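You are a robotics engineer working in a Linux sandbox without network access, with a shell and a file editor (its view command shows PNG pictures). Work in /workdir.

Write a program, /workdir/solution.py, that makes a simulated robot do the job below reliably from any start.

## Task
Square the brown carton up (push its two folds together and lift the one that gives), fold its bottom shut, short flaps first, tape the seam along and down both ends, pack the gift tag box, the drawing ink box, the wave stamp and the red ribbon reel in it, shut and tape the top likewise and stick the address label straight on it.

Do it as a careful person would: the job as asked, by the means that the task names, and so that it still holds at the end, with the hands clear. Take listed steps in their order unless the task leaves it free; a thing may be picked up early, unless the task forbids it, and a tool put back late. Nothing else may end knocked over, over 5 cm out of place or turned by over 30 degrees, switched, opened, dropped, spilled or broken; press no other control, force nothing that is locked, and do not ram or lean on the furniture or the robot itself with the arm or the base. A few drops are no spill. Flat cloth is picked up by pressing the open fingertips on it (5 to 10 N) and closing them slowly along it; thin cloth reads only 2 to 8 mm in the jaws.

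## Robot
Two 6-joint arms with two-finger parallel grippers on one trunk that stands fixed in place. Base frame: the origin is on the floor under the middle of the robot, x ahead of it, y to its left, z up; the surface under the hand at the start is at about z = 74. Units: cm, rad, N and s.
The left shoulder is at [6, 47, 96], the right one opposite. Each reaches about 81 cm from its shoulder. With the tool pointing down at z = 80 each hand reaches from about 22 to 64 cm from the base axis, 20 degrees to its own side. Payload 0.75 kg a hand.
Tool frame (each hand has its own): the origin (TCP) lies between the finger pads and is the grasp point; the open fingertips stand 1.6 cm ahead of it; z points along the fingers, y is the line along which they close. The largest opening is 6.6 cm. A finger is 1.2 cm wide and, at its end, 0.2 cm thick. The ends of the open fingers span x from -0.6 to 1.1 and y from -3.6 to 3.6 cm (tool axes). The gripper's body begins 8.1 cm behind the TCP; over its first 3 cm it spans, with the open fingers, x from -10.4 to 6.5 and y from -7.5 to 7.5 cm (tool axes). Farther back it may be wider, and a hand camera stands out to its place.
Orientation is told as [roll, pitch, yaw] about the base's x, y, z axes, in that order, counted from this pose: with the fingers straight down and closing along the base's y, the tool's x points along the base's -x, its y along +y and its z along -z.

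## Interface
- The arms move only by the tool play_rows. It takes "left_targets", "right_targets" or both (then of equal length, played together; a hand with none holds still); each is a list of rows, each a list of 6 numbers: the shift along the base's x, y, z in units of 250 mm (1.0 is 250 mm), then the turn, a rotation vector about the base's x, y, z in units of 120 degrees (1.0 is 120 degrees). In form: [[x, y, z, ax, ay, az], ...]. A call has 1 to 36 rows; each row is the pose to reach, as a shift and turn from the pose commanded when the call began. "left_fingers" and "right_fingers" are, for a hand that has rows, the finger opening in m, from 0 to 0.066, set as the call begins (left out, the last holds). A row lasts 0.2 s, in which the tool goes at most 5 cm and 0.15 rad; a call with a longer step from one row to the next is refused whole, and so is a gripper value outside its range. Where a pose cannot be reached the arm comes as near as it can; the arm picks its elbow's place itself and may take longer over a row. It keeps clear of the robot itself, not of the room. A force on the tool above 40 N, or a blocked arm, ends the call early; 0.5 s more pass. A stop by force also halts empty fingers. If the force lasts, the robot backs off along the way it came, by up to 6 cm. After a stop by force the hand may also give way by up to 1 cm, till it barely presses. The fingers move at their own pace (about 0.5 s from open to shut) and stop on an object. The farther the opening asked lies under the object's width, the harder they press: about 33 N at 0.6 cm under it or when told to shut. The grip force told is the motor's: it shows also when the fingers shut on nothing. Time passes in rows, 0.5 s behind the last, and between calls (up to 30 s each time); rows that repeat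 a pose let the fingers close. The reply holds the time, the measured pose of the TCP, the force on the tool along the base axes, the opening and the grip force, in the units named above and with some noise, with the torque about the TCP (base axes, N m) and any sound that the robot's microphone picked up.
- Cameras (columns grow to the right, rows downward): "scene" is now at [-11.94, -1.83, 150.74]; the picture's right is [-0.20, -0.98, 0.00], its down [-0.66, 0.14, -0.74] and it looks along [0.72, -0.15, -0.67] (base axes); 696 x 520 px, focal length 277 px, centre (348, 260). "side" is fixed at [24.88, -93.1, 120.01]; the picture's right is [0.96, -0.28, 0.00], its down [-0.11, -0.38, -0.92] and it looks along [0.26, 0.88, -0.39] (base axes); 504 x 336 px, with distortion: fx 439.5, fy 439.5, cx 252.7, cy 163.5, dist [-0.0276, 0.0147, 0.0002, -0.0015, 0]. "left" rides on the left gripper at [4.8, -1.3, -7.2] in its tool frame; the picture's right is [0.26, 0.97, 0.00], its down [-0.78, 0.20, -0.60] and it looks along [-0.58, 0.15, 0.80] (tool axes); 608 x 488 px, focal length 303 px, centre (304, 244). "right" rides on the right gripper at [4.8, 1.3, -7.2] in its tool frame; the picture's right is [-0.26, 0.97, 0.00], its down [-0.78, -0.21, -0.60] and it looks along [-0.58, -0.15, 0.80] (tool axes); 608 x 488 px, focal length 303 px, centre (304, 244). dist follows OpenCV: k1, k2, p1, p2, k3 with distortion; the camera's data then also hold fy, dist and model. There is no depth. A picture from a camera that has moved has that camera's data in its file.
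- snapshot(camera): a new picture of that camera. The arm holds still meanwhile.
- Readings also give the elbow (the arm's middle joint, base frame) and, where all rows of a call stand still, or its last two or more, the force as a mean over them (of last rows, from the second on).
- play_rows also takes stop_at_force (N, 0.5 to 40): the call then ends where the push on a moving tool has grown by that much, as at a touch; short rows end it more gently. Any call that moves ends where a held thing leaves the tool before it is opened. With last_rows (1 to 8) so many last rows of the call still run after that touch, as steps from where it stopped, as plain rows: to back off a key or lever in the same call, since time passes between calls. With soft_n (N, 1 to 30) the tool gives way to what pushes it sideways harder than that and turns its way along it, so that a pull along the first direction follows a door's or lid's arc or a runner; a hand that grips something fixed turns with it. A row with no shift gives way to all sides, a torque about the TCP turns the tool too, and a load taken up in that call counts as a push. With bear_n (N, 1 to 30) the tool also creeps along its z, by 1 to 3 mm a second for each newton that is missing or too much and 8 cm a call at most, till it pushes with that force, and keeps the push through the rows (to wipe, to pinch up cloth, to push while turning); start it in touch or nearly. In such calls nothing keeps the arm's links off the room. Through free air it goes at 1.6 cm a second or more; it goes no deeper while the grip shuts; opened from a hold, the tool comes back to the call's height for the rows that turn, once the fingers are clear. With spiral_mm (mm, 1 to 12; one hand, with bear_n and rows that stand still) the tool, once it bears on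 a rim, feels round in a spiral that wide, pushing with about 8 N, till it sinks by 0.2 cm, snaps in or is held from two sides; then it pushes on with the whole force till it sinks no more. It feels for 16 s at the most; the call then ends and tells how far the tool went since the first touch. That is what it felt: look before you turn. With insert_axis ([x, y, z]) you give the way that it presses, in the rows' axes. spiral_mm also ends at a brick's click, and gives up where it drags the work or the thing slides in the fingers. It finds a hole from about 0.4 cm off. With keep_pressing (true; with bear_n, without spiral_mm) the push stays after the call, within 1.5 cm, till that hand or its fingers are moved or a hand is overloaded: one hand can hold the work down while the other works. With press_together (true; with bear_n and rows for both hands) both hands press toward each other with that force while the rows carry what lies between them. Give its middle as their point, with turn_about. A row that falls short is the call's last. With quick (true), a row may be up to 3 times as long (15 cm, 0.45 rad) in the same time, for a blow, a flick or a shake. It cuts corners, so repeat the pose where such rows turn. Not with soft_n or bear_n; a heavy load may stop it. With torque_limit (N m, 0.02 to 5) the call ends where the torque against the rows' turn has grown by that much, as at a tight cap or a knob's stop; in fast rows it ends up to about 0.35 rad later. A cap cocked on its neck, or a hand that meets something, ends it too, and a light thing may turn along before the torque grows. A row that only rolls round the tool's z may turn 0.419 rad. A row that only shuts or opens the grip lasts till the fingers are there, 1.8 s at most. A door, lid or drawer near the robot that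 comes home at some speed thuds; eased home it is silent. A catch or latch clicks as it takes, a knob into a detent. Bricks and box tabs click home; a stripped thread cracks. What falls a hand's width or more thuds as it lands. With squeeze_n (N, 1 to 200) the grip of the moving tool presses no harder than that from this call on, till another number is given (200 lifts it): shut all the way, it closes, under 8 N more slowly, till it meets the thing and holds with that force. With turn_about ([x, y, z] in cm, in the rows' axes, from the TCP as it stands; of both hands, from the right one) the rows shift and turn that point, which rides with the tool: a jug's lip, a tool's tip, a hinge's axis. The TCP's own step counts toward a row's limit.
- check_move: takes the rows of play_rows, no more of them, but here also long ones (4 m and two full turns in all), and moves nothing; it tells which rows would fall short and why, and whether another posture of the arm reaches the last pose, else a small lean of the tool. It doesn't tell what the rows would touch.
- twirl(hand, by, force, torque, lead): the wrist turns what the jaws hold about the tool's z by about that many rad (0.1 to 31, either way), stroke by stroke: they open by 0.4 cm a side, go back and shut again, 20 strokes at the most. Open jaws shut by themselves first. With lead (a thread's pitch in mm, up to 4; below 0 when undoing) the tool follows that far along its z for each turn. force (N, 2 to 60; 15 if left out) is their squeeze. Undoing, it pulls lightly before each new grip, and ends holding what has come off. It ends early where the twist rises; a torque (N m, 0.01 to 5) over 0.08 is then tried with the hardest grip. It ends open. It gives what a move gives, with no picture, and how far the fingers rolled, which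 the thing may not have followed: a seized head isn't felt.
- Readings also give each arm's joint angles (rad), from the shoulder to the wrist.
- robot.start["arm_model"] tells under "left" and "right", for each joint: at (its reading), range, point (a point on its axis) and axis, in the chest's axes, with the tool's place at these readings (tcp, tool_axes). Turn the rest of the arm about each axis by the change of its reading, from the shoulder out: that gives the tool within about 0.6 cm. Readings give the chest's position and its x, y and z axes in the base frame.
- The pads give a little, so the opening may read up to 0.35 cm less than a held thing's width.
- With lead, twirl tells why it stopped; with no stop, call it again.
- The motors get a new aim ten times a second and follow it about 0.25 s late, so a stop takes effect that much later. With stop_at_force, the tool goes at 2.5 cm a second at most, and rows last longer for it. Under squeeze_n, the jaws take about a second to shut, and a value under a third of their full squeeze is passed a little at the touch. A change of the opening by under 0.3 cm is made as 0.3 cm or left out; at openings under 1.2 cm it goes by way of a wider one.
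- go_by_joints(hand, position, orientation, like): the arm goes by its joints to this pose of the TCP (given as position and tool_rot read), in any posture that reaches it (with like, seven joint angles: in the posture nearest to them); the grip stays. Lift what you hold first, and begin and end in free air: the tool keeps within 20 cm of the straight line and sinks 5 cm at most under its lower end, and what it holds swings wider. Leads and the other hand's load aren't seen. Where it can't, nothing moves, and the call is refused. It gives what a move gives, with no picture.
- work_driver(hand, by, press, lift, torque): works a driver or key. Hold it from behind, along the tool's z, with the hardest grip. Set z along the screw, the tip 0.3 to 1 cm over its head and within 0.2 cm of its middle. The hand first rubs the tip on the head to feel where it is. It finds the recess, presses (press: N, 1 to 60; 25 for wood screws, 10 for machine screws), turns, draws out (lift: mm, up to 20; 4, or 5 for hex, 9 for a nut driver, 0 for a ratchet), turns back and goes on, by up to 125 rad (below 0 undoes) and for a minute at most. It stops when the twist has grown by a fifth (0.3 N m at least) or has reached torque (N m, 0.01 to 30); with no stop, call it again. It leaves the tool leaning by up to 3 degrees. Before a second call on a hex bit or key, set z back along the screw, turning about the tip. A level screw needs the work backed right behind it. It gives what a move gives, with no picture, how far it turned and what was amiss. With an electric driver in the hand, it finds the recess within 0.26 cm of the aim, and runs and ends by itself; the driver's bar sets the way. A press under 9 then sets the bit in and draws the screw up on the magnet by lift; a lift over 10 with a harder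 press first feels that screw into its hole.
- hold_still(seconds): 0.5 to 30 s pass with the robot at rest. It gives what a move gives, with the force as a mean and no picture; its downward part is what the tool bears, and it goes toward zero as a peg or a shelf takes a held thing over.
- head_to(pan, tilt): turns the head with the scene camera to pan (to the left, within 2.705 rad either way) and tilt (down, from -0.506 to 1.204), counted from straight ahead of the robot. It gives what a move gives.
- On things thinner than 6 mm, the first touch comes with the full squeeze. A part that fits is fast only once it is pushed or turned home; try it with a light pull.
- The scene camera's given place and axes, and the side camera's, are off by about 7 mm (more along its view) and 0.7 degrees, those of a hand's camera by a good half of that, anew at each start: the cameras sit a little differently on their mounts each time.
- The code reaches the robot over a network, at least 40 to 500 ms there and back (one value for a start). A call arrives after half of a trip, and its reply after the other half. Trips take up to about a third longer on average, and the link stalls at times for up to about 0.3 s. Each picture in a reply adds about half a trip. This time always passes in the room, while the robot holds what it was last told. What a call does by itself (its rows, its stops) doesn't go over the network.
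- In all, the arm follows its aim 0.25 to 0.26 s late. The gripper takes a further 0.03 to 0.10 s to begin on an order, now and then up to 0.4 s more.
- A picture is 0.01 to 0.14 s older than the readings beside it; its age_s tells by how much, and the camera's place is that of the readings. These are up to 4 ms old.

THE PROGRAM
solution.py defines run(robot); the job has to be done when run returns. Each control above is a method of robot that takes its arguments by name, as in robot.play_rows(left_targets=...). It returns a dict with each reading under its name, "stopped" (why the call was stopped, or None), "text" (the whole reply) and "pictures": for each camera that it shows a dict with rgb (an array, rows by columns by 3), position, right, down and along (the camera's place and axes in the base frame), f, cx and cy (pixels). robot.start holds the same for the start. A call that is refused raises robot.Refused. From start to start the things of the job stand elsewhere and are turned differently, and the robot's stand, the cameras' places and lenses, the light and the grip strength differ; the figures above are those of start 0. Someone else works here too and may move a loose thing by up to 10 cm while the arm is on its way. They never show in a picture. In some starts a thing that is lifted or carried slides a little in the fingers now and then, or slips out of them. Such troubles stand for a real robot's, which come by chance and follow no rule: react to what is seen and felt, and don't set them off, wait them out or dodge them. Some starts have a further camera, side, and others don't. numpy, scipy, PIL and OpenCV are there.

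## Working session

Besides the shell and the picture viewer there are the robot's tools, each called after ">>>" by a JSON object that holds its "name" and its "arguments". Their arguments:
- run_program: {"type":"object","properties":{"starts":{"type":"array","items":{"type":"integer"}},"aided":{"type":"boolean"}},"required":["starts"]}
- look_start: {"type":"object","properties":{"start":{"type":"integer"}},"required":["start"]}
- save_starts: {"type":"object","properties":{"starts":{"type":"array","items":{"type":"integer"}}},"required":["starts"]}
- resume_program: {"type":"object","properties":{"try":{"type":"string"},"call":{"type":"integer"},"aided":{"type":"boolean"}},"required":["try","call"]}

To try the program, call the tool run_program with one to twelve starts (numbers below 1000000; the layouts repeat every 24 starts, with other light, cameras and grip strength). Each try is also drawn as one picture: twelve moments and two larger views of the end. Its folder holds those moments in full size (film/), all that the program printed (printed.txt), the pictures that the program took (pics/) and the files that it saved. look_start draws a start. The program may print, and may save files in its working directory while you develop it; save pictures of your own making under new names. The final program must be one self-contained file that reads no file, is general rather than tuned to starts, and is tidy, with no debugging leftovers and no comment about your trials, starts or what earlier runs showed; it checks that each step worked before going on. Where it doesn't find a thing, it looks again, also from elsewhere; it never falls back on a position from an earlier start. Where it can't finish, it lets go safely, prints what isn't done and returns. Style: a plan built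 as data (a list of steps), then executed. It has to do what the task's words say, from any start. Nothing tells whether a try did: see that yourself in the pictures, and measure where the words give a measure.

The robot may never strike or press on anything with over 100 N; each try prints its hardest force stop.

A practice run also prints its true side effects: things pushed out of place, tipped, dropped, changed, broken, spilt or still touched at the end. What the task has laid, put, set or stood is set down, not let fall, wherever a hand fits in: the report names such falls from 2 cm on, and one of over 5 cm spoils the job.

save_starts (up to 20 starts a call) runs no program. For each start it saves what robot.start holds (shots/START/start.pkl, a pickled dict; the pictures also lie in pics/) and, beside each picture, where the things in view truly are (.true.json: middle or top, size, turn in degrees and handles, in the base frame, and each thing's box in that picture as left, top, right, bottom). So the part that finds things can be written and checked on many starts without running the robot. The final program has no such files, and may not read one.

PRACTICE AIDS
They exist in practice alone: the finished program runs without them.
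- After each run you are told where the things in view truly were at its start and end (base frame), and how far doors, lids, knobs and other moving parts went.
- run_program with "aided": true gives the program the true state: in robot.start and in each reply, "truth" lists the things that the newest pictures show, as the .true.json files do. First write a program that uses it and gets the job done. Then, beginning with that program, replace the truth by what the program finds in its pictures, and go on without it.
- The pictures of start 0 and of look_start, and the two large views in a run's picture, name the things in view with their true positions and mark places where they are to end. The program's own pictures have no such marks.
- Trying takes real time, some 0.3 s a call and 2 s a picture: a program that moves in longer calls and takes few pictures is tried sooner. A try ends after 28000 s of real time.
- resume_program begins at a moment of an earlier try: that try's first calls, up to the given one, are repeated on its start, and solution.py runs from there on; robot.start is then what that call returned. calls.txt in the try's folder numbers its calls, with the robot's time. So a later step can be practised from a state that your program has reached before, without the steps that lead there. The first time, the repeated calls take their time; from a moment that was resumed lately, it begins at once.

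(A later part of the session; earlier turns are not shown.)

>>> {"name": "run_program", "arguments": {"starts": [1,10,14,5,19,0,4,12], "aided": true}}

```text
start 1: the program ran to its end; ended at 505 s after 342 calls; force stops 0; side effects: none; picture: runs/082_start1/film.png
truly, at the start (base frame, cm): brown carton middle [50.2, -20.8, 74.2], turned -111.0 degrees; gift tag box middle [40.3, 7.9, 75.5], turned -90.0 degrees; brown carton inside top [46.1, -19.2, 81.3], turned -111.0 degrees; drawing ink box middle [45.8, -5.0, 76.7], turned -5.0 degrees; wave stamp middle [62.5, -5.3, 75.3], turned -18.0 degrees; red ribbon reel middle [49.1, 6.2, 75.2], turned 113.0 degrees; address label middle [62.4, 7.8, 81.5], turned -85.0 degrees; brown carton back bottom flap middle [37.1, -30.7, 75.1], turned to 0.0 degrees (shut 90.0, open 0.0); brown carton front bottom flap middle [42.2, -17.7, 74.2], turned to 0.0 degrees (shut 90.0, open 0.0); brown carton right bottom flap middle [36.3, -33.6, 74.4], turned to -0.0 degrees (shut 90.0, open 0.0); brown carton left bottom flap middle [43.7, -15.0, 74.8], turned to 0.0 degrees (shut 90.0, open 0.0); brown carton back wall middle [45.1, -33.8, 75.1], turned to 178.0 degrees (shut 90.0, open 0.0); brown carton left wall middle [51.3, -18.0, 74.8], turned to 2.0 degrees (shut 90.0, open 0.0); brown carton back top flap middle [53.1, -37.0, 75.1], turned to 0.0 degrees (shut 90.0, open 0.0); brown carton front top flap middle [58.3, -24.0, 74.2], turned to 0.0 degrees (shut 90.0, open 0.0); brown carton left top flap middle [59.0, -21.0, 74.8], turned to 0.0 degrees (shut 90.0, open 0.0)
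truly, at the end (base frame, cm): brown carton middle [40.0, -14.7, 86.1], turned -28.0 degrees; gift tag box middle [48.5, -88.9, 75.5], turned 135.0 degrees; brown carton inside top [43.4, -8.3, 90.6], turned -28.0 degrees; drawing ink box middle [37.0, -90.2, 76.7], turned -144.0 degrees; wave stamp middle [58.0, -78.2, 75.3], turned -1.0 degrees; red ribbon reel middle [36.2, -78.1, 75.2], turned 57.0 degrees; address label middle [62.4, 7.8, 81.5], turned -85.0 degrees; blue tape gun middle [50.4, -61.4, 76.9], turned 0.0 degrees; brown carton left wall middle [34.5, -3.6, 86.1], turned to 88.7 degrees (shut 90.0, open 0.0); brown carton left bottom flap middle [37.6, -5.3, 91.0], turned to 87.6 degrees (shut 90.0, open 0.0); brown carton back bottom flap middle [45.7, -4.6, 93.4], turned to 51.5 degrees (shut 90.0, open 0.0); brown carton back wall middle [47.0, -2.1, 86.1], turned to 91.3 degrees (shut 90.0, open 0.0); brown carton left top flap middle [34.5, -3.6, 77.9], turned to 0.0 degrees (shut 90.0, open 0.0); brown carton front bottom flap middle [41.2, -12.3, 93.6], turned to 48.6 degrees (shut 90.0, open 0.0); brown carton back top flap middle [47.0, -2.3, 77.5], turned to 2.0 degrees (shut 90.0, open 0.0); brown carton right bottom flap middle [49.4, -11.5, 91.0], turned to 87.8 degrees (shut 90.0, open 0.0)
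truly, parts that move: brown carton back bottom flap turns from 90 (shut) to 0 (open) degrees: 0 at the start, -1.4 to 90.3 on the way, 51.5 at the end; brown carton front bottom flap turns from 90 (shut) to 0 (open) degrees: 0 at the start, -0.9 to 88.1 on the way, 48.6 at the end; brown carton right bottom flap turns from 90 (shut) to 0 (open) degrees: -0 at the start, -0 to 151.3 on the way, 87.8 at the end; brown carton left bottom flap turns from 90 (shut) to 0 (open) degrees: 0 at the start, 0 to 150.1 on the way, 87.6 at the end; brown carton back wall turns from 90 (shut) to 0 (open) degrees: 178 at the start, 45 to 178 on the way, 91.3 at the end; brown carton left wall turns from 90 (shut) to 0 (open) degrees: 2 at the start, 2 to 135 on the way, 88.7 at the end; brown carton back top flap turns from 90 (shut) to 0 (open) degrees: 0 at the start, 0 to 3.1 on the way, 2 at the end; brown carton front top flap turns from 90 (shut) to 0 (open) degrees: 0 at the start, -0.8 to 0.9 on the way, 0.1 at the end
All steps are done.
pictures 55 last step: fold the long bottom flaps 342

start 10: the program ran to its end; ended at 555 s after 355 calls; force stops 0; side effects: none; picture: runs/082_start10/film.png
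truly, at the start (base frame, cm): brown carton middle [45.2, -12.2, 74.2], turned -98.0 degrees; gift tag box middle [35.0, 7.8, 75.5], turned 63.0 degrees; brown carton inside top [40.8, -11.6, 81.3], turned -98.0 degrees; drawing ink box middle [44.0, 5.8, 76.7], turned 105.0 degrees; wave stamp middle [52.2, 9.1, 75.3], turned -107.0 degrees; red ribbon reel middle [44.5, 16.5, 75.2], turned 88.0 degrees; address label middle [62.5, 11.3, 81.5], turned -108.0 degrees; brown carton front bottom flap middle [36.6, -11.0, 74.2], turned to 0.0 degrees (shut 90.0, open 0.0); brown carton back bottom flap middle [34.7, -24.9, 75.1], turned to 0.0 degrees (shut 90.0, open 0.0); brown carton left bottom flap middle [37.4, -8.1, 74.8], turned to 0.0 degrees (shut 90.0, open 0.0); brown carton right bottom flap middle [34.7, -27.9, 74.4], turned to -0.0 degrees (shut 90.0, open 0.0); brown carton left wall middle [45.6, -9.2, 74.8], turned to 2.0 degrees (shut 90.0, open 0.0); brown carton back wall middle [43.2, -26.1, 75.1], turned to 178.0 degrees (shut 90.0, open 0.0); brown carton left top flap middle [53.8, -10.4, 74.8], turned to 0.0 degrees (shut 90.0, open 0.0); brown carton front top flap middle [53.7, -13.4, 74.2], turned to 0.0 degrees (shut 90.0, open 0.0); brown carton back top flap middle [51.8, -27.3, 75.1], turned to 0.0 degrees (shut 90.0, open 0.0)
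truly, at the end (base frame, cm): brown carton middle [40.2, -14.9, 86.1], turned -31.0 degrees; gift tag box middle [37.1, -89.0, 75.5], turned -55.0 degrees; brown carton inside top [43.8, -8.8, 90.6], turned -31.0 degrees; drawing ink box middle [49.2, -88.0, 76.7], turned 11.0 degrees; wave stamp middle [58.0, -77.7, 75.3], turned -177.0 degrees; red ribbon reel middle [36.8, -76.8, 75.2], turned -32.0 degrees; address label middle [62.5, 11.3, 81.5], turned -108.0 degrees; blue tape gun middle [50.3, -60.5, 76.9], turned 0.0 degrees; brown carton left wall middle [35.1, -3.5, 86.1], turned to 90.1 degrees (shut 90.0, open 0.0); brown carton left bottom flap middle [38.1, -5.4, 91.0], turned to 87.0 degrees (shut 90.0, open 0.0); brown carton back bottom flap middle [46.1, -5.0, 93.4], turned to 51.6 degrees (shut 90.0, open 0.0); brown carton back wall middle [47.5, -2.6, 86.1], turned to 89.9 degrees (shut 90.0, open 0.0); brown carton left top flap middle [35.1, -3.5, 77.9], turned to 0.0 degrees (shut 90.0, open 0.0); brown carton front bottom flap middle [41.6, -12.5, 93.4], turned to 51.3 degrees (shut 90.0, open 0.0); brown carton back top flap middle [47.4, -2.7, 77.5], turned to 1.6 degrees (shut 90.0, open 0.0); brown carton right bottom flap middle [49.5, -12.2, 91.0], turned to 87.0 degrees (shut 90.0, open 0.0)
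truly, parts that move: brown carton front bottom flap turns from 90 (shut) to 0 (open) degrees: 0 at the start, 0 to 90.5 on the way, 51.3 at the end; brown carton back bottom flap turns from 90 (shut) to 0 (open) degrees: 0 at the start, -1.4 to 90.5 on the way, 51.6 at the end; brown carton left bottom flap turns from 90 (shut) to 0 (open) degrees: 0 at the start, 0 to 148.8 on the way, 87 at the end; brown carton right bottom flap turns from 90 (shut) to 0 (open) degrees: -0 at the start, -0 to 152.1 on the way, 87 at the end; brown carton left wall turns from 90 (shut) to 0 (open) degrees: 2 at the start, 2 to 135 on the way, 90.1 at the end; brown carton back wall turns from 90 (shut) to 0 (open) degrees: 178 at the start, 45 to 178 on the way, 89.9 at the end; brown carton left top flap turns from 90 (shut) to 0 (open) degrees: 0 at the start, 0 to 0 on the way, 0 at the end; brown carton front top flap turns from 90 (shut) to 0 (open) degrees: 0 at the start, -0.6 to 0.8 on the way, 0 at the end
All steps are done.
pictures 55 last step: fold the long bottom flaps 355

start 14: the program ran to its end; ended at 707 s after 388 calls; force stops 0; side effects: none; picture: runs/082_start14/film.png
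truly, at the start (base frame, cm): gift tag box middle [42.3, -2.1, 75.5], turned 14.0 degrees; brown carton inside top [47.7, -20.8, 81.3], turned -113.0 degrees; drawing ink box middle [43.5, 6.9, 76.7], turned -70.0 degrees; wave stamp middle [52.9, -3.4, 75.3], turned -51.0 degrees; red ribbon reel middle [55.6, 9.9, 75.2], turned -4.0 degrees; address label middle [65.1, 8.4, 81.5], turned -102.0 degrees; brown carton back bottom flap middle [38.5, -32.1, 75.1], turned to 0.0 degrees (shut 90.0, open 0.0); brown carton back wall middle [46.5, -35.4, 75.1], turned to 178.0 degrees (shut 90.0, open 0.0); brown carton right bottom flap middle [37.7, -35.0, 74.4], turned to -0.0 degrees (shut 90.0, open 0.0); brown carton right wall middle [45.3, -38.2, 74.4], turned to 2.0 degrees (shut 90.0, open 0.0); brown carton front bottom flap middle [43.8, -19.2, 74.2], turned to 0.0 degrees (shut 90.0, open 0.0); brown carton back top flap middle [54.4, -38.7, 75.1], turned to 0.0 degrees (shut 90.0, open 0.0); brown carton left bottom flap middle [45.4, -16.6, 74.8], turned to 0.0 degrees (shut 90.0, open 0.0); brown carton right top flap middle [52.9, -41.4, 74.4], turned to -0.0 degrees (shut 90.0, open 0.0); brown carton left wall middle [53.0, -19.7, 74.8], turned to 2.0 degrees (shut 90.0, open 0.0); brown carton front top flap middle [59.8, -25.8, 74.2], turned to 0.0 degrees (shut 90.0, open 0.0)
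truly, at the end (base frame, cm): brown carton middle [40.3, -15.6, 86.1], turned -29.0 degrees; gift tag box middle [41.9, -90.0, 75.5], turned -50.0 degrees; brown carton inside top [43.8, -9.4, 90.6], turned -29.0 degrees; drawing ink box middle [53.8, -89.1, 76.7], turned -131.0 degrees; wave stamp middle [53.5, -77.0, 75.3], turned 148.0 degrees; red ribbon reel middle [41.3, -77.4, 75.2], turned -120.0 degrees; address label middle [65.1, 8.4, 81.5], turned -102.0 degrees; brown carton left wall middle [35.2, -4.6, 86.1], turned to 87.2 degrees (shut 90.0, open 0.0); brown carton left bottom flap middle [38.2, -6.5, 90.8], turned to 90.6 degrees (shut 90.0, open 0.0); brown carton back bottom flap middle [46.5, -5.8, 93.4], turned to 51.5 degrees (shut 90.0, open 0.0); blue tape gun middle [56.1, -61.4, 76.9], turned 1.0 degrees; brown carton back wall middle [47.9, -3.4, 86.1], turned to 92.8 degrees (shut 90.0, open 0.0); brown carton left top flap middle [35.2, -4.6, 77.9], turned to -0.0 degrees (shut 90.0, open 0.0); brown carton front bottom flap middle [41.7, -13.2, 93.4], turned to 51.4 degrees (shut 90.0, open 0.0); brown carton back top flap middle [47.8, -3.5, 77.5], turned to 1.5 degrees (shut 90.0, open 0.0); brown carton right bottom flap middle [50.0, -12.6, 90.8], turned to 90.1 degrees (shut 90.0, open 0.0)
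truly, parts that move: brown carton back bottom flap turns from 90 (shut) to 0 (open) degrees: 0 at the start, -1.4 to 90.3 on the way, 51.5 at the end; brown carton back wall turns from 90 (shut) to 0 (open) degrees: 178 at the start, 45 to 178 on the way, 92.8 at the end; brown carton right bottom flap turns from 90 (shut) to 0 (open) degrees: -0 at the start, -0 to 151.9 on the way, 90.1 at the end; brown carton right wall turns from 90 (shut) to 0 (open) degrees: 2 at the start, 2 to 135 on the way, 87.2 at the end; brown carton front bottom flap turns from 90 (shut) to 0 (open) degrees: 0 at the start, -0.2 to 90.3 on the way, 51.4 at the end; brown carton back top flap turns from 90 (shut) to 0 (open) degrees: 0 at the start, 0 to 2.3 on the way, 1.5 at the end; brown carton left bottom flap turns from 90 (shut) to 0 (open) degrees: 0 at the start, 0 to 153.4 on the way, 90.6 at the end; brown carton right top flap turns from 90 (shut) to 0 (open) degrees: -0 at the start, -0 to -0 on the way, -0 at the end
All steps are done.
pictures 58 last step: fold the long bottom flaps 388

start 5: the program ran to its end; ended at 541 s after 400 calls; force stops 1, the hardest at 40 N; side effects: none; picture: runs/082_start5/film.png
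truly, at the start (base frame, cm): gift tag box middle [40.3, 1.5, 75.5], turned 177.0 degrees; brown carton inside top [48.5, -14.0, 81.3], turned -90.0 degrees; drawing ink box middle [41.3, 17.5, 76.7], turned 27.0 degrees; wave stamp middle [52.2, 1.8, 75.3], turned -128.0 degrees; red ribbon reel middle [53.4, 12.2, 75.2], turned 11.0 degrees; address label middle [65.5, 9.0, 81.5], turned -90.0 degrees; brown carton back bottom flap middle [44.4, -28.0, 75.1], turned to 0.0 degrees (shut 90.0, open 0.0); brown carton front bottom flap middle [44.4, -14.0, 74.2], turned to 0.0 degrees (shut 90.0, open 0.0); brown carton left bottom flap middle [44.8, -11.0, 74.8], turned to 0.0 degrees (shut 90.0, open 0.0); brown carton back wall middle [53.0, -28.0, 75.1], turned to 178.0 degrees (shut 90.0, open 0.0); brown carton left wall middle [53.0, -11.0, 74.8], turned to 2.0 degrees (shut 90.0, open 0.0); brown carton back top flap middle [61.6, -28.0, 75.1], turned to 0.0 degrees (shut 90.0, open 0.0); brown carton front top flap middle [61.6, -14.0, 74.2], turned to 0.0 degrees (shut 90.0, open 0.0); brown carton left top flap middle [61.2, -11.0, 74.8], turned to 0.0 degrees (shut 90.0, open 0.0); blue tape gun middle [56.4, -49.3, 76.9], turned 5.0 degrees
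truly, at the end (base frame, cm): brown carton middle [44.8, -9.0, 86.1], turned -29.0 degrees; gift tag box middle [41.8, -89.0, 75.5], turned 129.0 degrees; brown carton inside top [48.4, -2.8, 90.6], turned -29.0 degrees; drawing ink box middle [53.8, -76.2, 76.7], turned -32.0 degrees; wave stamp middle [53.6, -88.2, 75.3], turned 137.0 degrees; red ribbon reel middle [41.3, -76.6, 75.2], turned -105.0 degrees; address label middle [65.5, 9.0, 81.5], turned -90.0 degrees; brown carton left wall middle [39.8, 2.1, 86.1], turned to 87.2 degrees (shut 90.0, open 0.0); brown carton left bottom flap middle [42.8, 0.2, 90.8], turned to 90.9 degrees (shut 90.0, open 0.0); brown carton back bottom flap middle [51.1, 0.8, 93.5], turned to 50.6 degrees (shut 90.0, open 0.0); brown carton left top flap middle [39.8, 2.1, 77.9], turned to 0.0 degrees (shut 90.0, open 0.0); brown carton back wall middle [52.4, 3.2, 86.1], turned to 92.8 degrees (shut 90.0, open 0.0); blue tape gun middle [55.9, -60.9, 76.9], turned 0.0 degrees; brown carton front bottom flap middle [45.1, -8.5, 94.7], turned to 9.4 degrees (shut 90.0, open 0.0); brown carton back top flap middle [52.4, 3.1, 77.5], turned to 1.9 degrees (shut 90.0, open 0.0); brown carton right bottom flap middle [54.5, -6.1, 90.8], turned to 89.9 degrees (shut 90.0, open 0.0)
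truly, parts that move: brown carton back bottom flap turns from 90 (shut) to 0 (open) degrees: 0 at the start, -1.4 to 90.3 on the way, 50.6 at the end; brown carton front bottom flap turns from 90 (shut) to 0 (open) degrees: 0 at the start, 0 to 25.1 on the way, 9.4 at the end; brown carton left bottom flap turns from 90 (shut) to 0 (open) degrees: 0 at the start, 0 to 150.1 on the way, 90.9 at the end; brown carton back wall turns from 90 (shut) to 0 (open) degrees: 178 at the start, 45 to 178 on the way, 92.8 at the end; brown carton left wall turns from 90 (shut) to 0 (open) degrees: 2 at the start, 2 to 135 on the way, 87.2 at the end; brown carton back top flap turns from 90 (shut) to 0 (open) degrees: 0 at the start, 0 to 12.4 on the way, 1.9 at the end; brown carton front top flap turns from 90 (shut) to 0 (open) degrees: 0 at the start, -0.4 to 0.6 on the way, -0.4 at the end; brown carton left top flap turns from 90 (shut) to 0 (open) degrees: 0 at the start, 0 to 0 on the way, 0 at the end
Trouble in "square the carton up": stopped in row 4 (left hand): the force on the tool passed its limit at 40 
All steps are done.
pictures 58 last step: fold the long bottom flaps 400

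start 19: the program ran to its end; ended at 484 s after 331 calls; force stops 0; side effects: wave stamp was dropped, not set down; wave stamp was let fall 6 cm into its place; picture: runs/082_start19/film.png
truly, at the start (base frame, cm): brown carton middle [48.1, -10.2, 74.2], turned -90.0 degrees; gift tag box middle [40.4, 6.3, 75.5], turned -38.0 degrees; brown carton inside top [43.7, -10.2, 81.3], turned -90.0 degrees; drawing ink box middle [42.8, 21.5, 76.7], turned 21.0 degrees; wave stamp middle [56.0, 10.3, 75.3], turned 41.0 degrees; red ribbon reel middle [55.8, 19.6, 75.2], turned -54.0 degrees; address label middle [66.8, 16.0, 81.5], turned -77.0 degrees; brown carton left bottom flap middle [39.9, -7.2, 74.8], turned to 0.0 degrees (shut 90.0, open 0.0); brown carton front bottom flap middle [39.5, -10.2, 74.2], turned to 0.0 degrees (shut 90.0, open 0.0); brown carton back bottom flap middle [39.5, -24.2, 75.1], turned to 0.0 degrees (shut 90.0, open 0.0); brown carton left wall middle [48.1, -7.2, 74.8], turned to 2.0 degrees (shut 90.0, open 0.0); brown carton right bottom flap middle [39.9, -27.2, 74.4], turned to -0.0 degrees (shut 90.0, open 0.0); brown carton back wall middle [48.2, -24.2, 75.1], turned to 178.0 degrees (shut 90.0, open 0.0); brown carton right wall middle [48.2, -27.2, 74.4], turned to 2.0 degrees (shut 90.0, open 0.0); brown carton left top flap middle [56.3, -7.1, 74.8], turned to 0.0 degrees (shut 90.0, open 0.0); brown carton front top flap middle [56.7, -10.1, 74.2], turned to 0.0 degrees (shut 90.0, open 0.0)
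truly, at the end (base frame, cm): gift tag box middle [54.2, -89.0, 75.5], turned 139.0 degrees; brown carton inside top [38.8, -17.2, 81.3], turned -71.0 degrees; drawing ink box middle [42.3, -78.1, 76.7], turned -40.0 degrees; wave stamp middle [38.4, 5.0, 76.0], turned -83.0 degrees; red ribbon reel middle [42.5, -90.0, 75.2], turned 159.0 degrees; address label middle [66.8, 16.0, 81.5], turned -77.0 degrees; brown carton right bottom flap middle [40.8, -34.5, 74.4], turned to 0.2 degrees (shut 90.0, open 0.0); brown carton back bottom flap middle [39.4, -31.8, 75.1], turned to 0.0 degrees (shut 90.0, open 0.0); blue tape gun middle [55.7, -61.4, 76.9], turned 0.0 degrees; brown carton right wall middle [48.6, -31.9, 74.4], turned to 2.0 degrees (shut 90.0, open 0.0); brown carton back wall middle [47.6, -29.0, 75.1], turned to 178.0 degrees (shut 90.0, open 0.0); brown carton right top flap middle [56.3, -29.2, 74.4], turned to -0.0 degrees (shut 90.0, open 0.0); brown carton back top flap middle [55.7, -26.2, 75.1], turned to 0.0 degrees (shut 90.0, open 0.0); brown carton front bottom flap middle [34.9, -18.6, 74.2], turned to 0.1 degrees (shut 90.0, open 0.0)
truly, parts that move: brown carton left bottom flap turns from 90 (shut) to 0 (open) degrees: 0 at the start, 0 to 0 on the way, 0 at the end; brown carton front bottom flap turns from 90 (shut) to 0 (open) degrees: 0 at the start, 0 to 0.1 on the way, 0.1 at the end; brown carton back bottom flap turns from 90 (shut) to 0 (open) degrees: 0 at the start, 0 to 0 on the way, 0 at the end; brown carton left wall turns from 90 (shut) to 0 (open) degrees: 2 at the start, 2 to 2 on the way, 2 at the end; brown carton right bottom flap turns from 90 (shut) to 0 (open) degrees: -0 at the start, -0 to 0.2 on the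 way, 0.2 at the end; brown carton back wall turns from 90 (shut) to 0 (open) degrees: 178 at the start, 178 to 178 on the way, 178 at the end; brown carton right wall turns from 90 (shut) to 0 (open) degrees: 2 at the start, 2 to 2 on the way, 2 at the end; brown carton left top flap turns from 90 (shut) to 0 (open) degrees: 0 at the start, 0 to 0 on the way, 0 at the end
Trouble in "move the other goods aside": stopped in row 2 (right hand): the held thing left the tool; the comm
Trouble in "move the other goods aside": the wave stamp does not stay where it is seen
Trouble in "move the other goods aside": the wave stamp does not stay where it is seen
Trouble in "move the other goods aside": the wave stamp does not stay where it is seen
Not done: move the other goods aside; square the carton up; stand it on its top flaps; turn its ends to the ha
pictures 62 last step: move the other goods aside 331

start 0: the program ran to its end; ended at 562 s after 337 calls; force stops 0; side effects: none; picture: runs/082_start0/film.png
truly, at the start (base frame, cm): gift tag box middle [37.2, 4.9, 75.5], turned -83.0 degrees; brown carton inside top [41.5, -15.5, 81.3], turned -102.0 degrees; drawing ink box middle [35.5, 14.3, 76.7], turned -104.0 degrees; wave stamp middle [50.5, 0.3, 75.3], turned -180.0 degrees; red ribbon reel middle [46.3, 13.1, 75.2], turned 11.0 degrees; address label middle [63.5, 6.5, 81.5], turned -89.0 degrees; brown carton back bottom flap middle [34.5, -28.3, 75.1], turned to 0.0 degrees (shut 90.0, open 0.0); brown carton right bottom flap middle [34.3, -31.3, 74.4], turned to -0.0 degrees (shut 90.0, open 0.0); brown carton back wall middle [43.0, -30.1, 75.1], turned to 178.0 degrees (shut 90.0, open 0.0); brown carton front bottom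 flap middle [37.4, -14.6, 74.2], turned to 0.0 degrees (shut 90.0, open 0.0); brown carton left bottom flap middle [38.4, -11.8, 74.8], turned to 0.0 degrees (shut 90.0, open 0.0); brown carton right wall middle [42.3, -33.0, 74.4], turned to 2.0 degrees (shut 90.0, open 0.0); brown carton left wall middle [46.4, -13.4, 74.8], turned to 2.0 degrees (shut 90.0, open 0.0); brown carton back top flap middle [51.4, -31.8, 75.1], turned to 0.0 degrees (shut 90.0, open 0.0); brown carton right top flap middle [50.4, -34.7, 74.4], turned to -0.0 degrees (shut 90.0, open 0.0); brown carton front top flap middle [54.3, -18.2, 74.2], turned to 0.0 degrees (shut 90.0, open 0.0)
truly, at the end (base frame, cm): brown carton middle [39.6, -15.1, 86.1], turned -30.0 degrees; gift tag box middle [36.5, -89.9, 75.5], turned 125.0 degrees; brown carton inside top [43.1, -8.9, 90.6], turned -30.0 degrees; drawing ink box middle [48.6, -88.7, 76.7], turned 101.0 degrees; wave stamp middle [36.0, -77.8, 75.3], turned 170.0 degrees; red ribbon reel middle [48.0, -76.6, 75.2], turned -85.0 degrees; address label middle [63.5, 6.5, 81.5], turned -89.0 degrees; blue tape gun middle [50.5, -61.5, 76.9], turned 0.0 degrees; brown carton left wall middle [34.6, -4.0, 86.1], turned to 87.2 degrees (shut 90.0, open 0.0); brown carton left bottom flap middle [37.6, -5.9, 90.9], turned to 89.1 degrees (shut 90.0, open 0.0); brown carton back bottom flap middle [45.9, -5.4, 93.4], turned to 51.6 degrees (shut 90.0, open 0.0); brown carton back wall middle [47.2, -3.0, 86.1], turned to 92.8 degrees (shut 90.0, open 0.0); brown carton left top flap middle [34.6, -4.0, 77.9], turned to 0.0 degrees (shut 90.0, open 0.0); brown carton front bottom flap middle [40.9, -12.7, 93.5], turned to 51.1 degrees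 (shut 90.0, open 0.0); brown carton back top flap middle [47.2, -3.1, 77.5], turned to 1.9 degrees (shut 90.0, open 0.0); brown carton right bottom flap middle [49.2, -12.2, 90.9], turned to 89.6 degrees (shut 90.0, open 0.0)
truly, parts that move: brown carton back bottom flap turns from 90 (shut) to 0 (open) degrees: 0 at the start, -1.4 to 90.3 on the way, 51.6 at the end; brown carton right bottom flap turns from 90 (shut) to 0 (open) degrees: -0 at the start, -0 to 152.7 on the way, 89.6 at the end; brown carton back wall turns from 90 (shut) to 0 (open) degrees: 178 at the start, 45 to 178 on the way, 92.8 at the end; brown carton front bottom flap turns from 90 (shut) to 0 (open) degrees: 0 at the start, -0.2 to 90.3 on the way, 51.1 at the end; brown carton left bottom flap turns from 90 (shut) to 0 (open) degrees: 0 at the start, 0 to 149.3 on the way, 89.1 at the end; brown carton right wall turns from 90 (shut) to 0 (open) degrees: 2 at the start, 2 to 135 on the way, 87.2 at the end; brown carton left wall turns from 90 (shut) to 0 (open) degrees: 2 at the start, 2 to 135 on the way, 87.2 at the end; brown carton back top flap turns from 90 (shut) to 0 (open) degrees: 0 at the start, 0 to 2.7 on the way, 1.9 at the end
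All steps are done.
pictures 53 last step: fold the long bottom flaps 337

start 4: the program ran to its end; ended at 584 s after 400 calls; force stops 1, the hardest at 40 N; side effects: none; picture: runs/082_start4/film.png
truly, at the start (base frame, cm): gift tag box middle [40.0, 2.3, 75.5], turned 150.0 degrees; brown carton inside top [51.1, -16.5, 81.3], turned -88.0 degrees; drawing ink box middle [37.2, 14.1, 76.7], turned 36.0 degrees; wave stamp middle [53.4, 4.0, 75.3], turned 48.0 degrees; red ribbon reel middle [50.7, 15.7, 75.2], turned -139.0 degrees; address label middle [64.0, 9.8, 81.5], turned -87.0 degrees; brown carton left bottom flap middle [47.2, -13.6, 74.8], turned to 0.0 degrees (shut 90.0, open 0.0); brown carton front bottom flap middle [47.0, -16.7, 74.2], turned to 0.0 degrees (shut 90.0, open 0.0); brown carton back bottom flap middle [47.5, -30.6, 75.1], turned to 0.0 degrees (shut 90.0, open 0.0); brown carton left wall middle [55.5, -13.3, 74.8], turned to 2.0 degrees (shut 90.0, open 0.0); brown carton right bottom flap middle [48.0, -33.6, 74.4], turned to -0.0 degrees (shut 90.0, open 0.0); brown carton back wall middle [56.1, -30.3, 75.1], turned to 178.0 degrees (shut 90.0, open 0.0); brown carton left top flap middle [63.7, -13.0, 74.8], turned to 0.0 degrees (shut 90.0, open 0.0); brown carton front top flap middle [64.2, -16.0, 74.2], turned to 0.0 degrees (shut 90.0, open 0.0); label feeder middle [66.6, 9.9, 77.7], turned -87.0 degrees; brown carton back top flap middle [64.7, -30.0, 75.1], turned to 0.0 degrees (shut 90.0, open 0.0)
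truly, at the end (base frame, cm): brown carton middle [39.0, -14.8, 86.1], turned -29.0 degrees; gift tag box middle [48.0, -77.3, 75.5], turned 0.0 degrees; brown carton inside top [42.5, -8.6, 90.6], turned -29.0 degrees; drawing ink box middle [48.2, -89.3, 76.7], turned -79.0 degrees; wave stamp middle [36.2, -89.6, 75.3], turned -89.0 degrees; red ribbon reel middle [35.7, -78.0, 75.2], turned -164.0 degrees; address label middle [64.0, 9.8, 81.5], turned -87.0 degrees; brown carton left wall middle [33.9, -3.8, 86.1], turned to 87.3 degrees (shut 90.0, open 0.0); blue tape gun middle [50.3, -61.6, 76.9], turned 0.0 degrees; brown carton left bottom flap middle [36.9, -5.6, 90.9], turned to 88.6 degrees (shut 90.0, open 0.0); brown carton back bottom flap middle [45.1, -5.1, 93.4], turned to 51.7 degrees (shut 90.0, open 0.0); brown carton back wall middle [46.5, -2.6, 86.1], turned to 92.7 degrees (shut 90.0, open 0.0); brown carton left top flap middle [33.9, -3.8, 77.9], turned to 0.0 degrees (shut 90.0, open 0.0); brown carton front bottom flap middle [40.3, -12.4, 93.5], turned to 50.5 degrees (shut 90.0, open 0.0); brown carton back top flap middle [46.5, -2.7, 77.5], turned to 2.0 degrees (shut 90.0, open 0.0); brown carton right bottom flap middle [48.6, -11.8, 90.9], turned to 89.2 degrees (shut 90.0, open 0.0)
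truly, parts that move: brown carton left bottom flap turns from 90 (shut) to 0 (open) degrees: 0 at the start, 0 to 153.6 on the way, 88.6 at the end; brown carton front bottom flap turns from 90 (shut) to 0 (open) degrees: 0 at the start, -0.8 to 90.3 on the way, 50.5 at the end; brown carton back bottom flap turns from 90 (shut) to 0 (open) degrees: 0 at the start, -1.4 to 90.3 on the way, 51.7 at the end; brown carton left wall turns from 90 (shut) to 0 (open) degrees: 2 at the start, 2 to 135 on the way, 87.3 at the end; brown carton right bottom flap turns from 90 (shut) to 0 (open) degrees: -0 at the start, -0 to 159.2 on the way, 89.2 at the end; brown carton back wall turns from 90 (shut) to 0 (open) degrees: 178 at the start, 45 to 178 on the way, 92.7 at the end; brown carton left top flap turns from 90 (shut) to 0 (open) degrees: 0 at the start, 0 to 0 on the way, 0 at the end; brown carton front top flap turns from 90 (shut) to 0 (open) degrees: 0 at the start, -1.8 to 2.9 on the way, -0.3 at the end
Trouble in "square the carton up": stopped in row 3 (left hand): the force on the tool passed its limit at 40 
All steps are done.
pictures 60 last step: fold the long bottom flaps 400

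start 12: the program ran to its end; ended at 653 s after 442 calls; force stops 1, the hardest at 40 N; side effects: none; picture: runs/082_start12/film.png
truly, at the start (base frame, cm): brown carton middle [51.1, -13.1, 74.2], turned -98.0 degrees; gift tag box middle [33.9, 15.4, 75.5], turned 96.0 degrees; brown carton inside top [46.7, -12.4, 81.3], turned -98.0 degrees; drawing ink box middle [41.6, 10.5, 76.7], turned 5.0 degrees; wave stamp middle [51.7, 4.8, 75.3], turned -90.0 degrees; red ribbon reel middle [49.3, 17.2, 75.2], turned -8.0 degrees; address label middle [60.3, 10.1, 81.5], turned -84.0 degrees; brown carton back bottom flap middle [40.6, -25.7, 75.1], turned to 0.0 degrees (shut 90.0, open 0.0); brown carton front bottom flap middle [42.5, -11.8, 74.2], turned to 0.0 degrees (shut 90.0, open 0.0); brown carton right bottom flap middle [40.5, -28.7, 74.4], turned to -0.0 degrees (shut 90.0, open 0.0); brown carton left bottom flap middle [43.3, -8.9, 74.8], turned to 0.0 degrees (shut 90.0, open 0.0); brown carton back wall middle [49.1, -26.9, 75.1], turned to 178.0 degrees (shut 90.0, open 0.0); brown carton right wall middle [48.7, -29.9, 74.4], turned to 2.0 degrees (shut 90.0, open 0.0); brown carton left wall middle [51.5, -10.1, 74.8], turned to 2.0 degrees (shut 90.0, open 0.0); brown carton back top flap middle [57.7, -28.1, 75.1], turned to 0.0 degrees (shut 90.0, open 0.0); brown carton front top flap middle [59.6, -14.3, 74.2], turned to 0.0 degrees (shut 90.0, open 0.0)
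truly, at the end (base frame, cm): brown carton middle [39.8, -15.1, 86.1], turned -27.0 degrees; gift tag box middle [49.4, -88.8, 75.5], turned -79.0 degrees; brown carton inside top [43.1, -8.7, 90.6], turned -27.0 degrees; drawing ink box middle [37.0, -89.5, 76.7], turned -180.0 degrees; wave stamp middle [48.9, -76.9, 75.3], turned 145.0 degrees; red ribbon reel middle [36.7, -77.5, 75.2], turned -124.0 degrees; address label middle [60.3, 10.1, 81.5], turned -84.0 degrees; blue tape gun middle [50.7, -61.3, 76.9], turned -1.0 degrees; brown carton left wall middle [34.3, -4.2, 86.1], turned to 87.2 degrees (shut 90.0, open 0.0); brown carton left bottom flap middle [37.4, -5.9, 90.8], turned to 91.0 degrees (shut 90.0, open 0.0); brown carton back bottom flap middle [45.6, -5.0, 93.4], turned to 51.2 degrees (shut 90.0, open 0.0); brown carton back wall middle [46.9, -2.6, 86.1], turned to 92.8 degrees (shut 90.0, open 0.0); brown carton left top flap middle [34.3, -4.2, 77.9], turned to 0.0 degrees (shut 90.0, open 0.0); brown carton front bottom flap middle [41.0, -12.6, 93.5], turned to 49.5 degrees (shut 90.0, open 0.0); brown carton back top flap middle [46.8, -2.7, 77.5], turned to 2.0 degrees (shut 90.0, open 0.0); label feeder middle [62.9, 10.4, 77.7], turned -84.0 degrees
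truly, parts that move: brown carton back bottom flap turns from 90 (shut) to 0 (open) degrees: 0 at the start, -1.4 to 90.4 on the way, 51.2 at the end; brown carton front bottom flap turns from 90 (shut) to 0 (open) degrees: 0 at the start, -0.7 to 89.3 on the way, 49.5 at the end; brown carton right bottom flap turns from 90 (shut) to 0 (open) degrees: -0 at the start, -0 to 154 on the way, 90 at the end; brown carton left bottom flap turns from 90 (shut) to 0 (open) degrees: 0 at the start, 0 to 153.1 on the way, 91 at the end; brown carton back wall turns from 90 (shut) to 0 (open) degrees: 178 at the start, 45 to 178 on the way, 92.8 at the end; brown carton right wall turns from 90 (shut) to 0 (open) degrees: 2 at the start, 2 to 135 on the way, 87.2 at the end; brown carton left wall turns from 90 (shut) to 0 (open) degrees: 2 at the start, 2 to 135 on the way, 87.2 at the end; brown carton back top flap turns from 90 (shut) to 0 (open) degrees: 0 at the start, 0 to 4.8 on the way, 2 at the end
Trouble in "square the carton up": stopped in row 4 (left hand): the force on the tool passed its limit at 40 
All steps are done.
pictures 65 last step: fold the long bottom flaps 442
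```

```bash
cd /workdir; for d in runs/082_*; do echo "== $d"; grep 'calib\|TROUBLE\|STOP\|ODD' $d/log.txt | cut -c1-200 | head -8; grep '#' $d/log.txt | tail -1; done
```

```text
== runs/082_start0
51 calib [-0.4 0.3 -0.3 0.5 1.4 2.2] [-0.3 0.1 -0.4 1.3 0.9 -1.2] [93, 90, 74, 78, 79, 92, 79, 66, 85, 84, 100]
51 #35 find the things and calibrate the arms
358 STOP stopped in row 2 (right hand): the held thing left the tool; the commanded pose is now the measured one
464 STOP stopped in row 3 (right hand): the held thing left the tool; the commanded pose is now the measured one
489 STOP stopped in row 6 (right hand): the held thing left the tool; the commanded pose is now the measured one
561 #337 fold the long bottom flaps
== runs/082_start1
42 calib [-0.8 0. -0.2 2. 0.7 0.8] [-1. 0.1 -0.3 3.3 0.4 -2.4] [93, 73, 81, 85, 78, 90, 87, 81, 91, 83, 99]
42 #35 find the things and calibrate the arms
332 STOP stopped in row 3 (right hand): the held thing left the tool; the commanded pose is now the measured one
420 STOP stopped in row 3 (right hand): the held thing left the tool; the commanded pose is now the measured one
442 STOP stopped in row 3 (right hand): the held thing left the tool; the commanded pose is now the measured one
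444 STOP stopped in row 6 (right hand): the held thing left the tool; the commanded pose is now the measured one
504 #342 fold the long bottom flaps
== runs/082_start10
48 calib [1.2 -0.1 0.5 -2.3 -0.6 -0.4] [0.3 0.6 -0.8 -1.6 2.9 -0.4] [90, 88, 87, 75, 78, 99, 70, 67, 69, 72, 100]
48 #35 find the things and calibrate the arms
361 STOP stopped in row 3 (right hand): the held thing left the tool; the commanded pose is now the measured one
555 #355 fold the long bottom flaps
== runs/082_start12
45 calib [0.8 -0.6 1. -1. -3. 4.9] [-0.8 0.3 -0.7 1.8 0.8 -1.7] [97, 92, 73, 84, 79, 99, 81, 81, 73, 88, 97]
45 #35 find the things and calibrate the arms
388 STOP stopped in row 4 (left hand): the force on the tool passed its limit at 40 N (the readings are from after the stop); the
388 TROUBLE in square the carton up : stopped in row 4 (left hand): the force on the tool passed its limit at 40 N (the readings are from after the stop); the commanded pose is now the mea ['square_ca
443 STOP stopped in row 3 (right hand): the held thing left the tool; the commanded pose is now the measured one
541 STOP stopped in row 3 (right hand): the held thing left the tool; the commanded pose is now the measured one
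544 STOP stopped in row 6 (right hand): the held thing left the tool; the commanded pose is now the measured one
566 STOP stopped in row 6 (right hand): the held thing left the tool; the commanded pose is now the measured one
652 #442 fold the long bottom flaps
== runs/082_start14
57 calib [0.5 -0.3 0.3 -1.4 -0.9 0.] [0.8 -0.2 0.1 -1.6 -0.8 -4.1] [85, 77, 81, 83, 89, 97, 90, 83, 81, 76, 98]
57 #35 find the things and calibrate the arms
455 STOP stopped in row 1 (right hand): the held thing left the tool; the commanded pose is now the measured one
468 STOP stopped in row 4 (right hand): the held thing left the tool; the commanded pose is now the measured one
480 STOP stopped in row 3 (right hand): the held thing left the tool; the commanded pose is now the measured one
626 STOP stopped in row 3 (right hand): the held thing left the tool; the commanded pose is now the measured one
630 STOP stopped in row 6 (right hand): the held thing left the tool; the commanded pose is now the measured one
706 #388 fold the long bottom flaps
== runs/082_start19
41 calib [0.3 -0.6 0.9 0.6 -2.4 0.5] [-2.7 0.1 -0.6 6.8 1.2 0.8] [94, 85, 79, 75, 77, 91, 80, 75, 81, 74, 97]
42 #36 find the things and calibrate the arms
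337 STOP stopped in row 2 (right hand): the held thing left the tool; the commanded pose is now the measured one
337 TROUBLE in move the other goods aside : stopped in row 2 (right hand): the held thing left the tool; the commanded pose is now the measured one ['move_aside:1318', 'move_one:1304', 'set_down:1293'
388 TROUBLE in move the other goods aside : the wave stamp does not stay where it is seen ['move_aside:1318', 'move_one:1303', 'pick:1183']
434 TROUBLE in move the other goods aside : the wave stamp does not stay where it is seen ['move_aside:1318', 'move_one:1303', 'pick:1183']
480 TROUBLE in move the other goods aside : the wave stamp does not stay where it is seen ['move_aside:1318', 'move_one:1303', 'pick:1183']
105 #77 lay the flat carton out
== runs/082_start4
44 calib [-0.2 0. -0.1 -0.7 0.6 0.] [0.6 -0.5 0.6 -0.7 -2.4 1.5] [92, 90, 74, 78, 79, 99, 76, 90, 77, 79, 89]
44 #35 find the things and calibrate the arms
349 STOP stopped in row 3 (left hand): the force on the tool passed its limit at 40 N (the readings are from after the stop); the
349 TROUBLE in square the carton up : stopped in row 3 (left hand): the force on the tool passed its limit at 40 N (the readings are from after the stop); the commanded pose is now the mea ['square_ca
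405 STOP stopped in row 3 (right hand): the held thing left the tool; the commanded pose is now the measured one
495 STOP stopped in row 3 (right hand): the held thing left the tool; the commanded pose is now the measured one
497 STOP stopped in row 6 (right hand): the held thing left the tool; the commanded pose is now the measured one
518 STOP stopped in row 4 (right hand): the held thing left the tool; the commanded pose is now the measured one
583 #400 fold the long bottom flaps
== runs/082_start5
42 calib [1. 0.1 0.2 -2.6 0. -0.9] [2. 0.6 -0.8 -6.9 2.3 -0.1] [93, 85, 78, 91, 91, 86, 71, 79, 78, 81, 98]
43 #36 find the things and calibrate the arms
317 STOP stopped in row 4 (left hand): the force on the tool passed its limit at 40 N (the readings are from after the stop); the
317 TROUBLE in square the carton up : stopped in row 4 (left hand): the force on the tool passed its limit at 40 N (the readings are from after the stop); the commanded pose is now the mea ['square_ca
369 STOP stopped in row 3 (right hand): the held thing left the tool; the commanded pose is now the measured one
459 STOP stopped in row 3 (right hand): the held thing left the tool; the commanded pose is now the measured one
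461 STOP stopped in row 6 (right hand): the held thing left the tool; the commanded pose is now the measured one
483 STOP stopped in row 6 (right hand): the held thing left the tool; the commanded pose is now the measured one
541 #400 fold the long bottom flaps
```

```bash
cd /workdir; grep -h ' align ' runs/082_*/log.txt | awk '{print $3,$4,$5,$6,$7,$8,$9}' | tr -d '[]' | awk '{d=sqrt($2*$2+$3*$3); ok=($5>50&&$6>70&&$7>35); b=int(d*4)/4; h[$1" "b" "ok]++} END{for(k in h) print k, h[k]}' | sort | tr '\n' ';'; echo; grep -v ' align ' runs/082_start5/log.txt | sed -n '/move the other goods aside/,$p' | cut -c1-175
```

```text
left 0 1 5;left 0.25 1 14;left 0.5 1 5;right 0 1 15;right 0.25 0 3;right 0.25 1 25;right 0.5 0 1;right 0.5 1 9;
275 #211 move the other goods aside
278 tube [42.6 -15.7 18.9 2.4 74.] 1.0 1.0 0.8
278 TRUE c [45.3 -22.3 74.7] ex -70.7 ez [0.94, 0.33, 0.0] th 2 
294 felt left 0.5 0.03 right 0.5 -0.20
298 folds L [39.7 -4.9 75.7] d [0.6 0.1 0.2] F [-10. 23. 11.] w 0.0 R [50.8 -39.8 76.1] d [-0.1 0.3 0.3] F [2. -16. 1.] w 1.1
313 tube [43.4 -18.8 19.6 23.9 74.] 1.0 1.0 0.7
313 TRUE c [46.1 -24.9 77.1] ex -70.0 ez [0.94, 0.34, 0.0] th 23 
317 STOP stopped in row 4 (left hand): the force on the tool passed its limit at 40 N (the readings are from after the stop); the
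317 TROUBLE in square the carton up : stopped in row 4 (left hand): the force on the tool passed its limit at 40 N (the readings are from after the stop); the commanded pose i
332 tube [43.5 -18.8 19.3 23.8 74.] 1.0 1.0 0.8
332 TRUE c [46.1 -24.9 77.1] ex -70.0 ez [0.94, 0.34, 0.0] th 23 
346 felt left 0.0 0.22
352 24 L [40.4 -7.8 75.2] d [0.5 0.1 -0.1] F [-7. 12. 6.] w 0.0 R [50.4 -39.4 80.5] d [-0.1 -0.5 -0.] F [4. -8. 1.] w 3.2
354 37 L [40.4 -7.9 75.2] d [0.5 0. -0.1] F [-2. 8. 3.] w 0.0 R [50. -37.8 83.3] d [0.1 -0.5 -0.] F [6. -8. 1.] w 3.2
356 51 L [40.4 -7.9 75.2] d [0.6 0. -0.] F [-2. 8. 4.] w 0.0 R [49.4 -36.2 85.4] d [0.2 -1. -0.3] F [8. -9. 1.] w 3.3
358 65 L [40.4 -7.9 75.2] d [0.6 0. -0.] F [-4. 7. 6.] w 0.0 R [48.6 -34.3 87.] d [0.1 -1.1 -0.4] F [4. -6. 1.] w 3.7
359 78 L [40.4 -7.9 75.2] d [0.6 0. -0.] F [-2. 6. 3.] w 0.0 R [47.7 -31.6 88.2] d [0.1 -0.8 -0.3] F [5. -7. 6.] w 3.9
361 92 L [40.4 -7.9 75.2] d [0.6 0. -0.] F [-4. 9. 5.] w 0.0 R [46.8 -28.8 88.8] d [0.1 -0.7 -0.1] F [-0. -6. 8.] w 3.8
361 tube [43.8 -19. 19.1 91.7 74.] 0.9 1.0 0.6
361 TRUE c [44. -18.7 81.5] ex -70.4 ez [0.94, 0.34, -0.0] th 92 
363 bear R [46.7 -28.7 88.7] d [0.1 -0.7 -0.1] F [3. -7. 11.] w 3.8
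364 bear R [46.8 -28.7 88.7] d [0.1 -0.7 -0.1] F [-3. -10. 21.] w 3.8
366 left off L [35.3 5.2 86.9] d [0.1 -0.1 -0.4] F [3. -4. -4.] w 0.0 R [46. -26.6 88.5] d [-0.7 1.4 -0.3] F [2. 0. 13.] w 3.2
366 TRUE c [43.5 -17.3 81.2] ex -70.3 ez [0.94, 0.34, 0.0] th 103 
367 101 R [45.4 -24.8 88.1] d [-0.6 1.2 -0.6] F [6. 4. 10.] w 3.2
369 STOP stopped in row 3 (right hand): the held thing left the tool; the commanded pose is now the measured one
370 111 R [44.7 -24. 87.4] d [-0.7 0. -0.8] F [-0. 0. -2.] w 3.0
371 120 R [44.4 -22.3 87.] d [-0.2 -0.1 -0.3] F [4. 0. -0.] w 3.0
373 130 R [43.9 -20.7 86.4] d [-0.2 -0.1 0.2] F [0. -2. 2.] w 3.0
374 139 R [43.7 -19.5 85.5] d [0.1 -0.3 0.8] F [-6. -6. 16.] w 3.1
377 over R [43.8 -19.3 85.5] d [0.2 -0.2 0.8] F [-4. -6. 16.] w 3.1
377 TRUE c [42.5 -13.2 79.3] ex -70.0 ez [0.94, 0.34, -0.0] th 135 
390 tube [43.5 -17.1 19.8 89.6 74.] 1.0 1.0 0.8
390 TRUE c [43.9 -17. 81.4] ex -70.1 ez [0.94, 0.34, 0.0] th 90 
390 #290 square the carton up
390 tube [43.5 -17.1 19.8 89.7 74.] 1.0 1.0 0.8
390 TRUE c [43.9 -17. 81.4] ex -70.1 ez [0.94, 0.34, 0.0] th 90 
400 pinched R [33.9 -21.7 88.5] d [0.1 0. -0.1] F [-1. -0. 1.] w 0.3
400 TRUE c [43.9 -17. 81.4] ex -70.1 ez [0.94, 0.34, -0.0] th 90 
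404 half TRUE c [43.7 -15.6 90.6] ex -70.5 ez [0.65, 0.23, -0.73] th 89 
407 up TRUE c [44.7 -14.1 89.] ex -70.3 ez [0.02, -0.0, -1.0] th 89 
417 box [44.2 -14.4 -69.7 1.3 -1.2 2.2 0.1 1.3] 1.0 0.9 0.9
417 TRUE c [44.5 -14.3 86.1] ex -69.8 ez [-0.0, 0.0, -1.0] th 88 
417 #306 stand it on its top flaps
417 box [44.2 -14.4 -69.8 1.3 -1.3 2.2 0. 1.2] 1.0 0.9 0.9
417 TRUE c [44.5 -14.3 86.1] ex -69.8 ez [-0.0, 0.0, -1.0] th 88 
417 #307 turn its ends to the hands
417 box [44.2 -14.4 -69.8 1.3 -1.3 2.3 0. 1.2] 1.0 0.9 0.9
417 TRUE c [44.5 -14.3 86.1] ex -69.8 ez [-0.0, 0.0, -1.0] th 88 
440 folded L [41.8 -8.2 91.1] d [0. -0.2 -0.3] F [0. 0. 4.] w 6.6 R [46.4 -20.6 91.4] d [-0.2 0.2 0.1] F [-0. 1. 4.] w 6.6
440 TRUE c [44.4 -14.3 86.1] ex -69.0 ez [-0.0, 0.0, -1.0] th 88 lb110 rb105
446 box [44.2 -14.4 -69. 1.7 -1.6 0.4 49.5 49.9] 1.0 0.9 1.0
446 TRUE c [44.5 -14.2 86.1] ex -69.0 ez [-0.0, 0.0, -1.0] th 88 lb62 rb59
459 STOP stopped in row 3 (right hand): the held thing left the tool; the commanded pose is now the measured one
461 STOP stopped in row 6 (right hand): the held thing left the tool; the commanded pose is now the measured one
463 crease R [48.6 -22.7 89.1] d [0.1 0.2 0.2] F [4. 4. 1.] w 2.0
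463 TRUE c [44.2 -14.1 86.1] ex -67.5 ez [-0.0, 0.0, -1.0] th 88 lb62 rb155
470 box [44.3 -15.2 -65.4 2. -1.2 -0.4 86.2 49.9] 1.0 0.9 1.0
470 TRUE c [44.5 -15.1 86.1] ex -65.5 ez [-0.0, -0.0, -1.0] th 88 lb62 rb90
483 STOP stopped in row 6 (right hand): the held thing left the tool; the commanded pose is now the measured one
485 crease R [41.5 -6.1 90.1] d [0.3 0.2 1.2] F [-3. -4. 0.] w 2.0
485 TRUE c [44.8 -14.9 86.3] ex -65.5 ez [-0.01, 0.01, -1.0] th 87 lb150 rb90
487 #361 fold the short bottom flaps
492 box [44.3 -14.4 -65.7 2.4 -1.1 0. 84.5 88.] 1.0 0.9 1.0
492 TRUE c [44.5 -14.2 86.1] ex -65.7 ez [-0.0, 0.0, -1.0] th 87 lb89 rb90
501 pinch 0.2
512 box [44.3 -9.2 -29.9 2.3 -1. 0.2 84.4 88.] 0.9 0.9 0.9
512 TRUE c [44.5 -9. 86.1] ex -30.1 ez [-0.0, 0.0, -1.0] th 87 lb86 rb90
512 #377 turn its sides to the hands
535 folded L [44.7 -7.1 91.2] d [-1.1 -1.2 -0.7] F [-4. 1. 11.] w 0.0 R [42.3 -12.2 92.4] d [0.1 0.1 0.5] F [-1. -1. 2.] w 6.6
535 TRUE c [47.9 -3.4 86.1] ex -29.3 ez [-0.01, -0.02, -1.0] th 87 bb90 bt12 fb9 lb90 rb90
541 box [48.4 -3. -29.4 2. 50.5 50.3 85.1 88.] 0.9 0.9 0.9
541 TRUE c [48.6 -2.9 86.1] ex -29.4 ez [-0.0, 0.0, -1.0] th 87 bb51 fb9 lb91 rb90
541 #400 fold the long bottom flaps
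```

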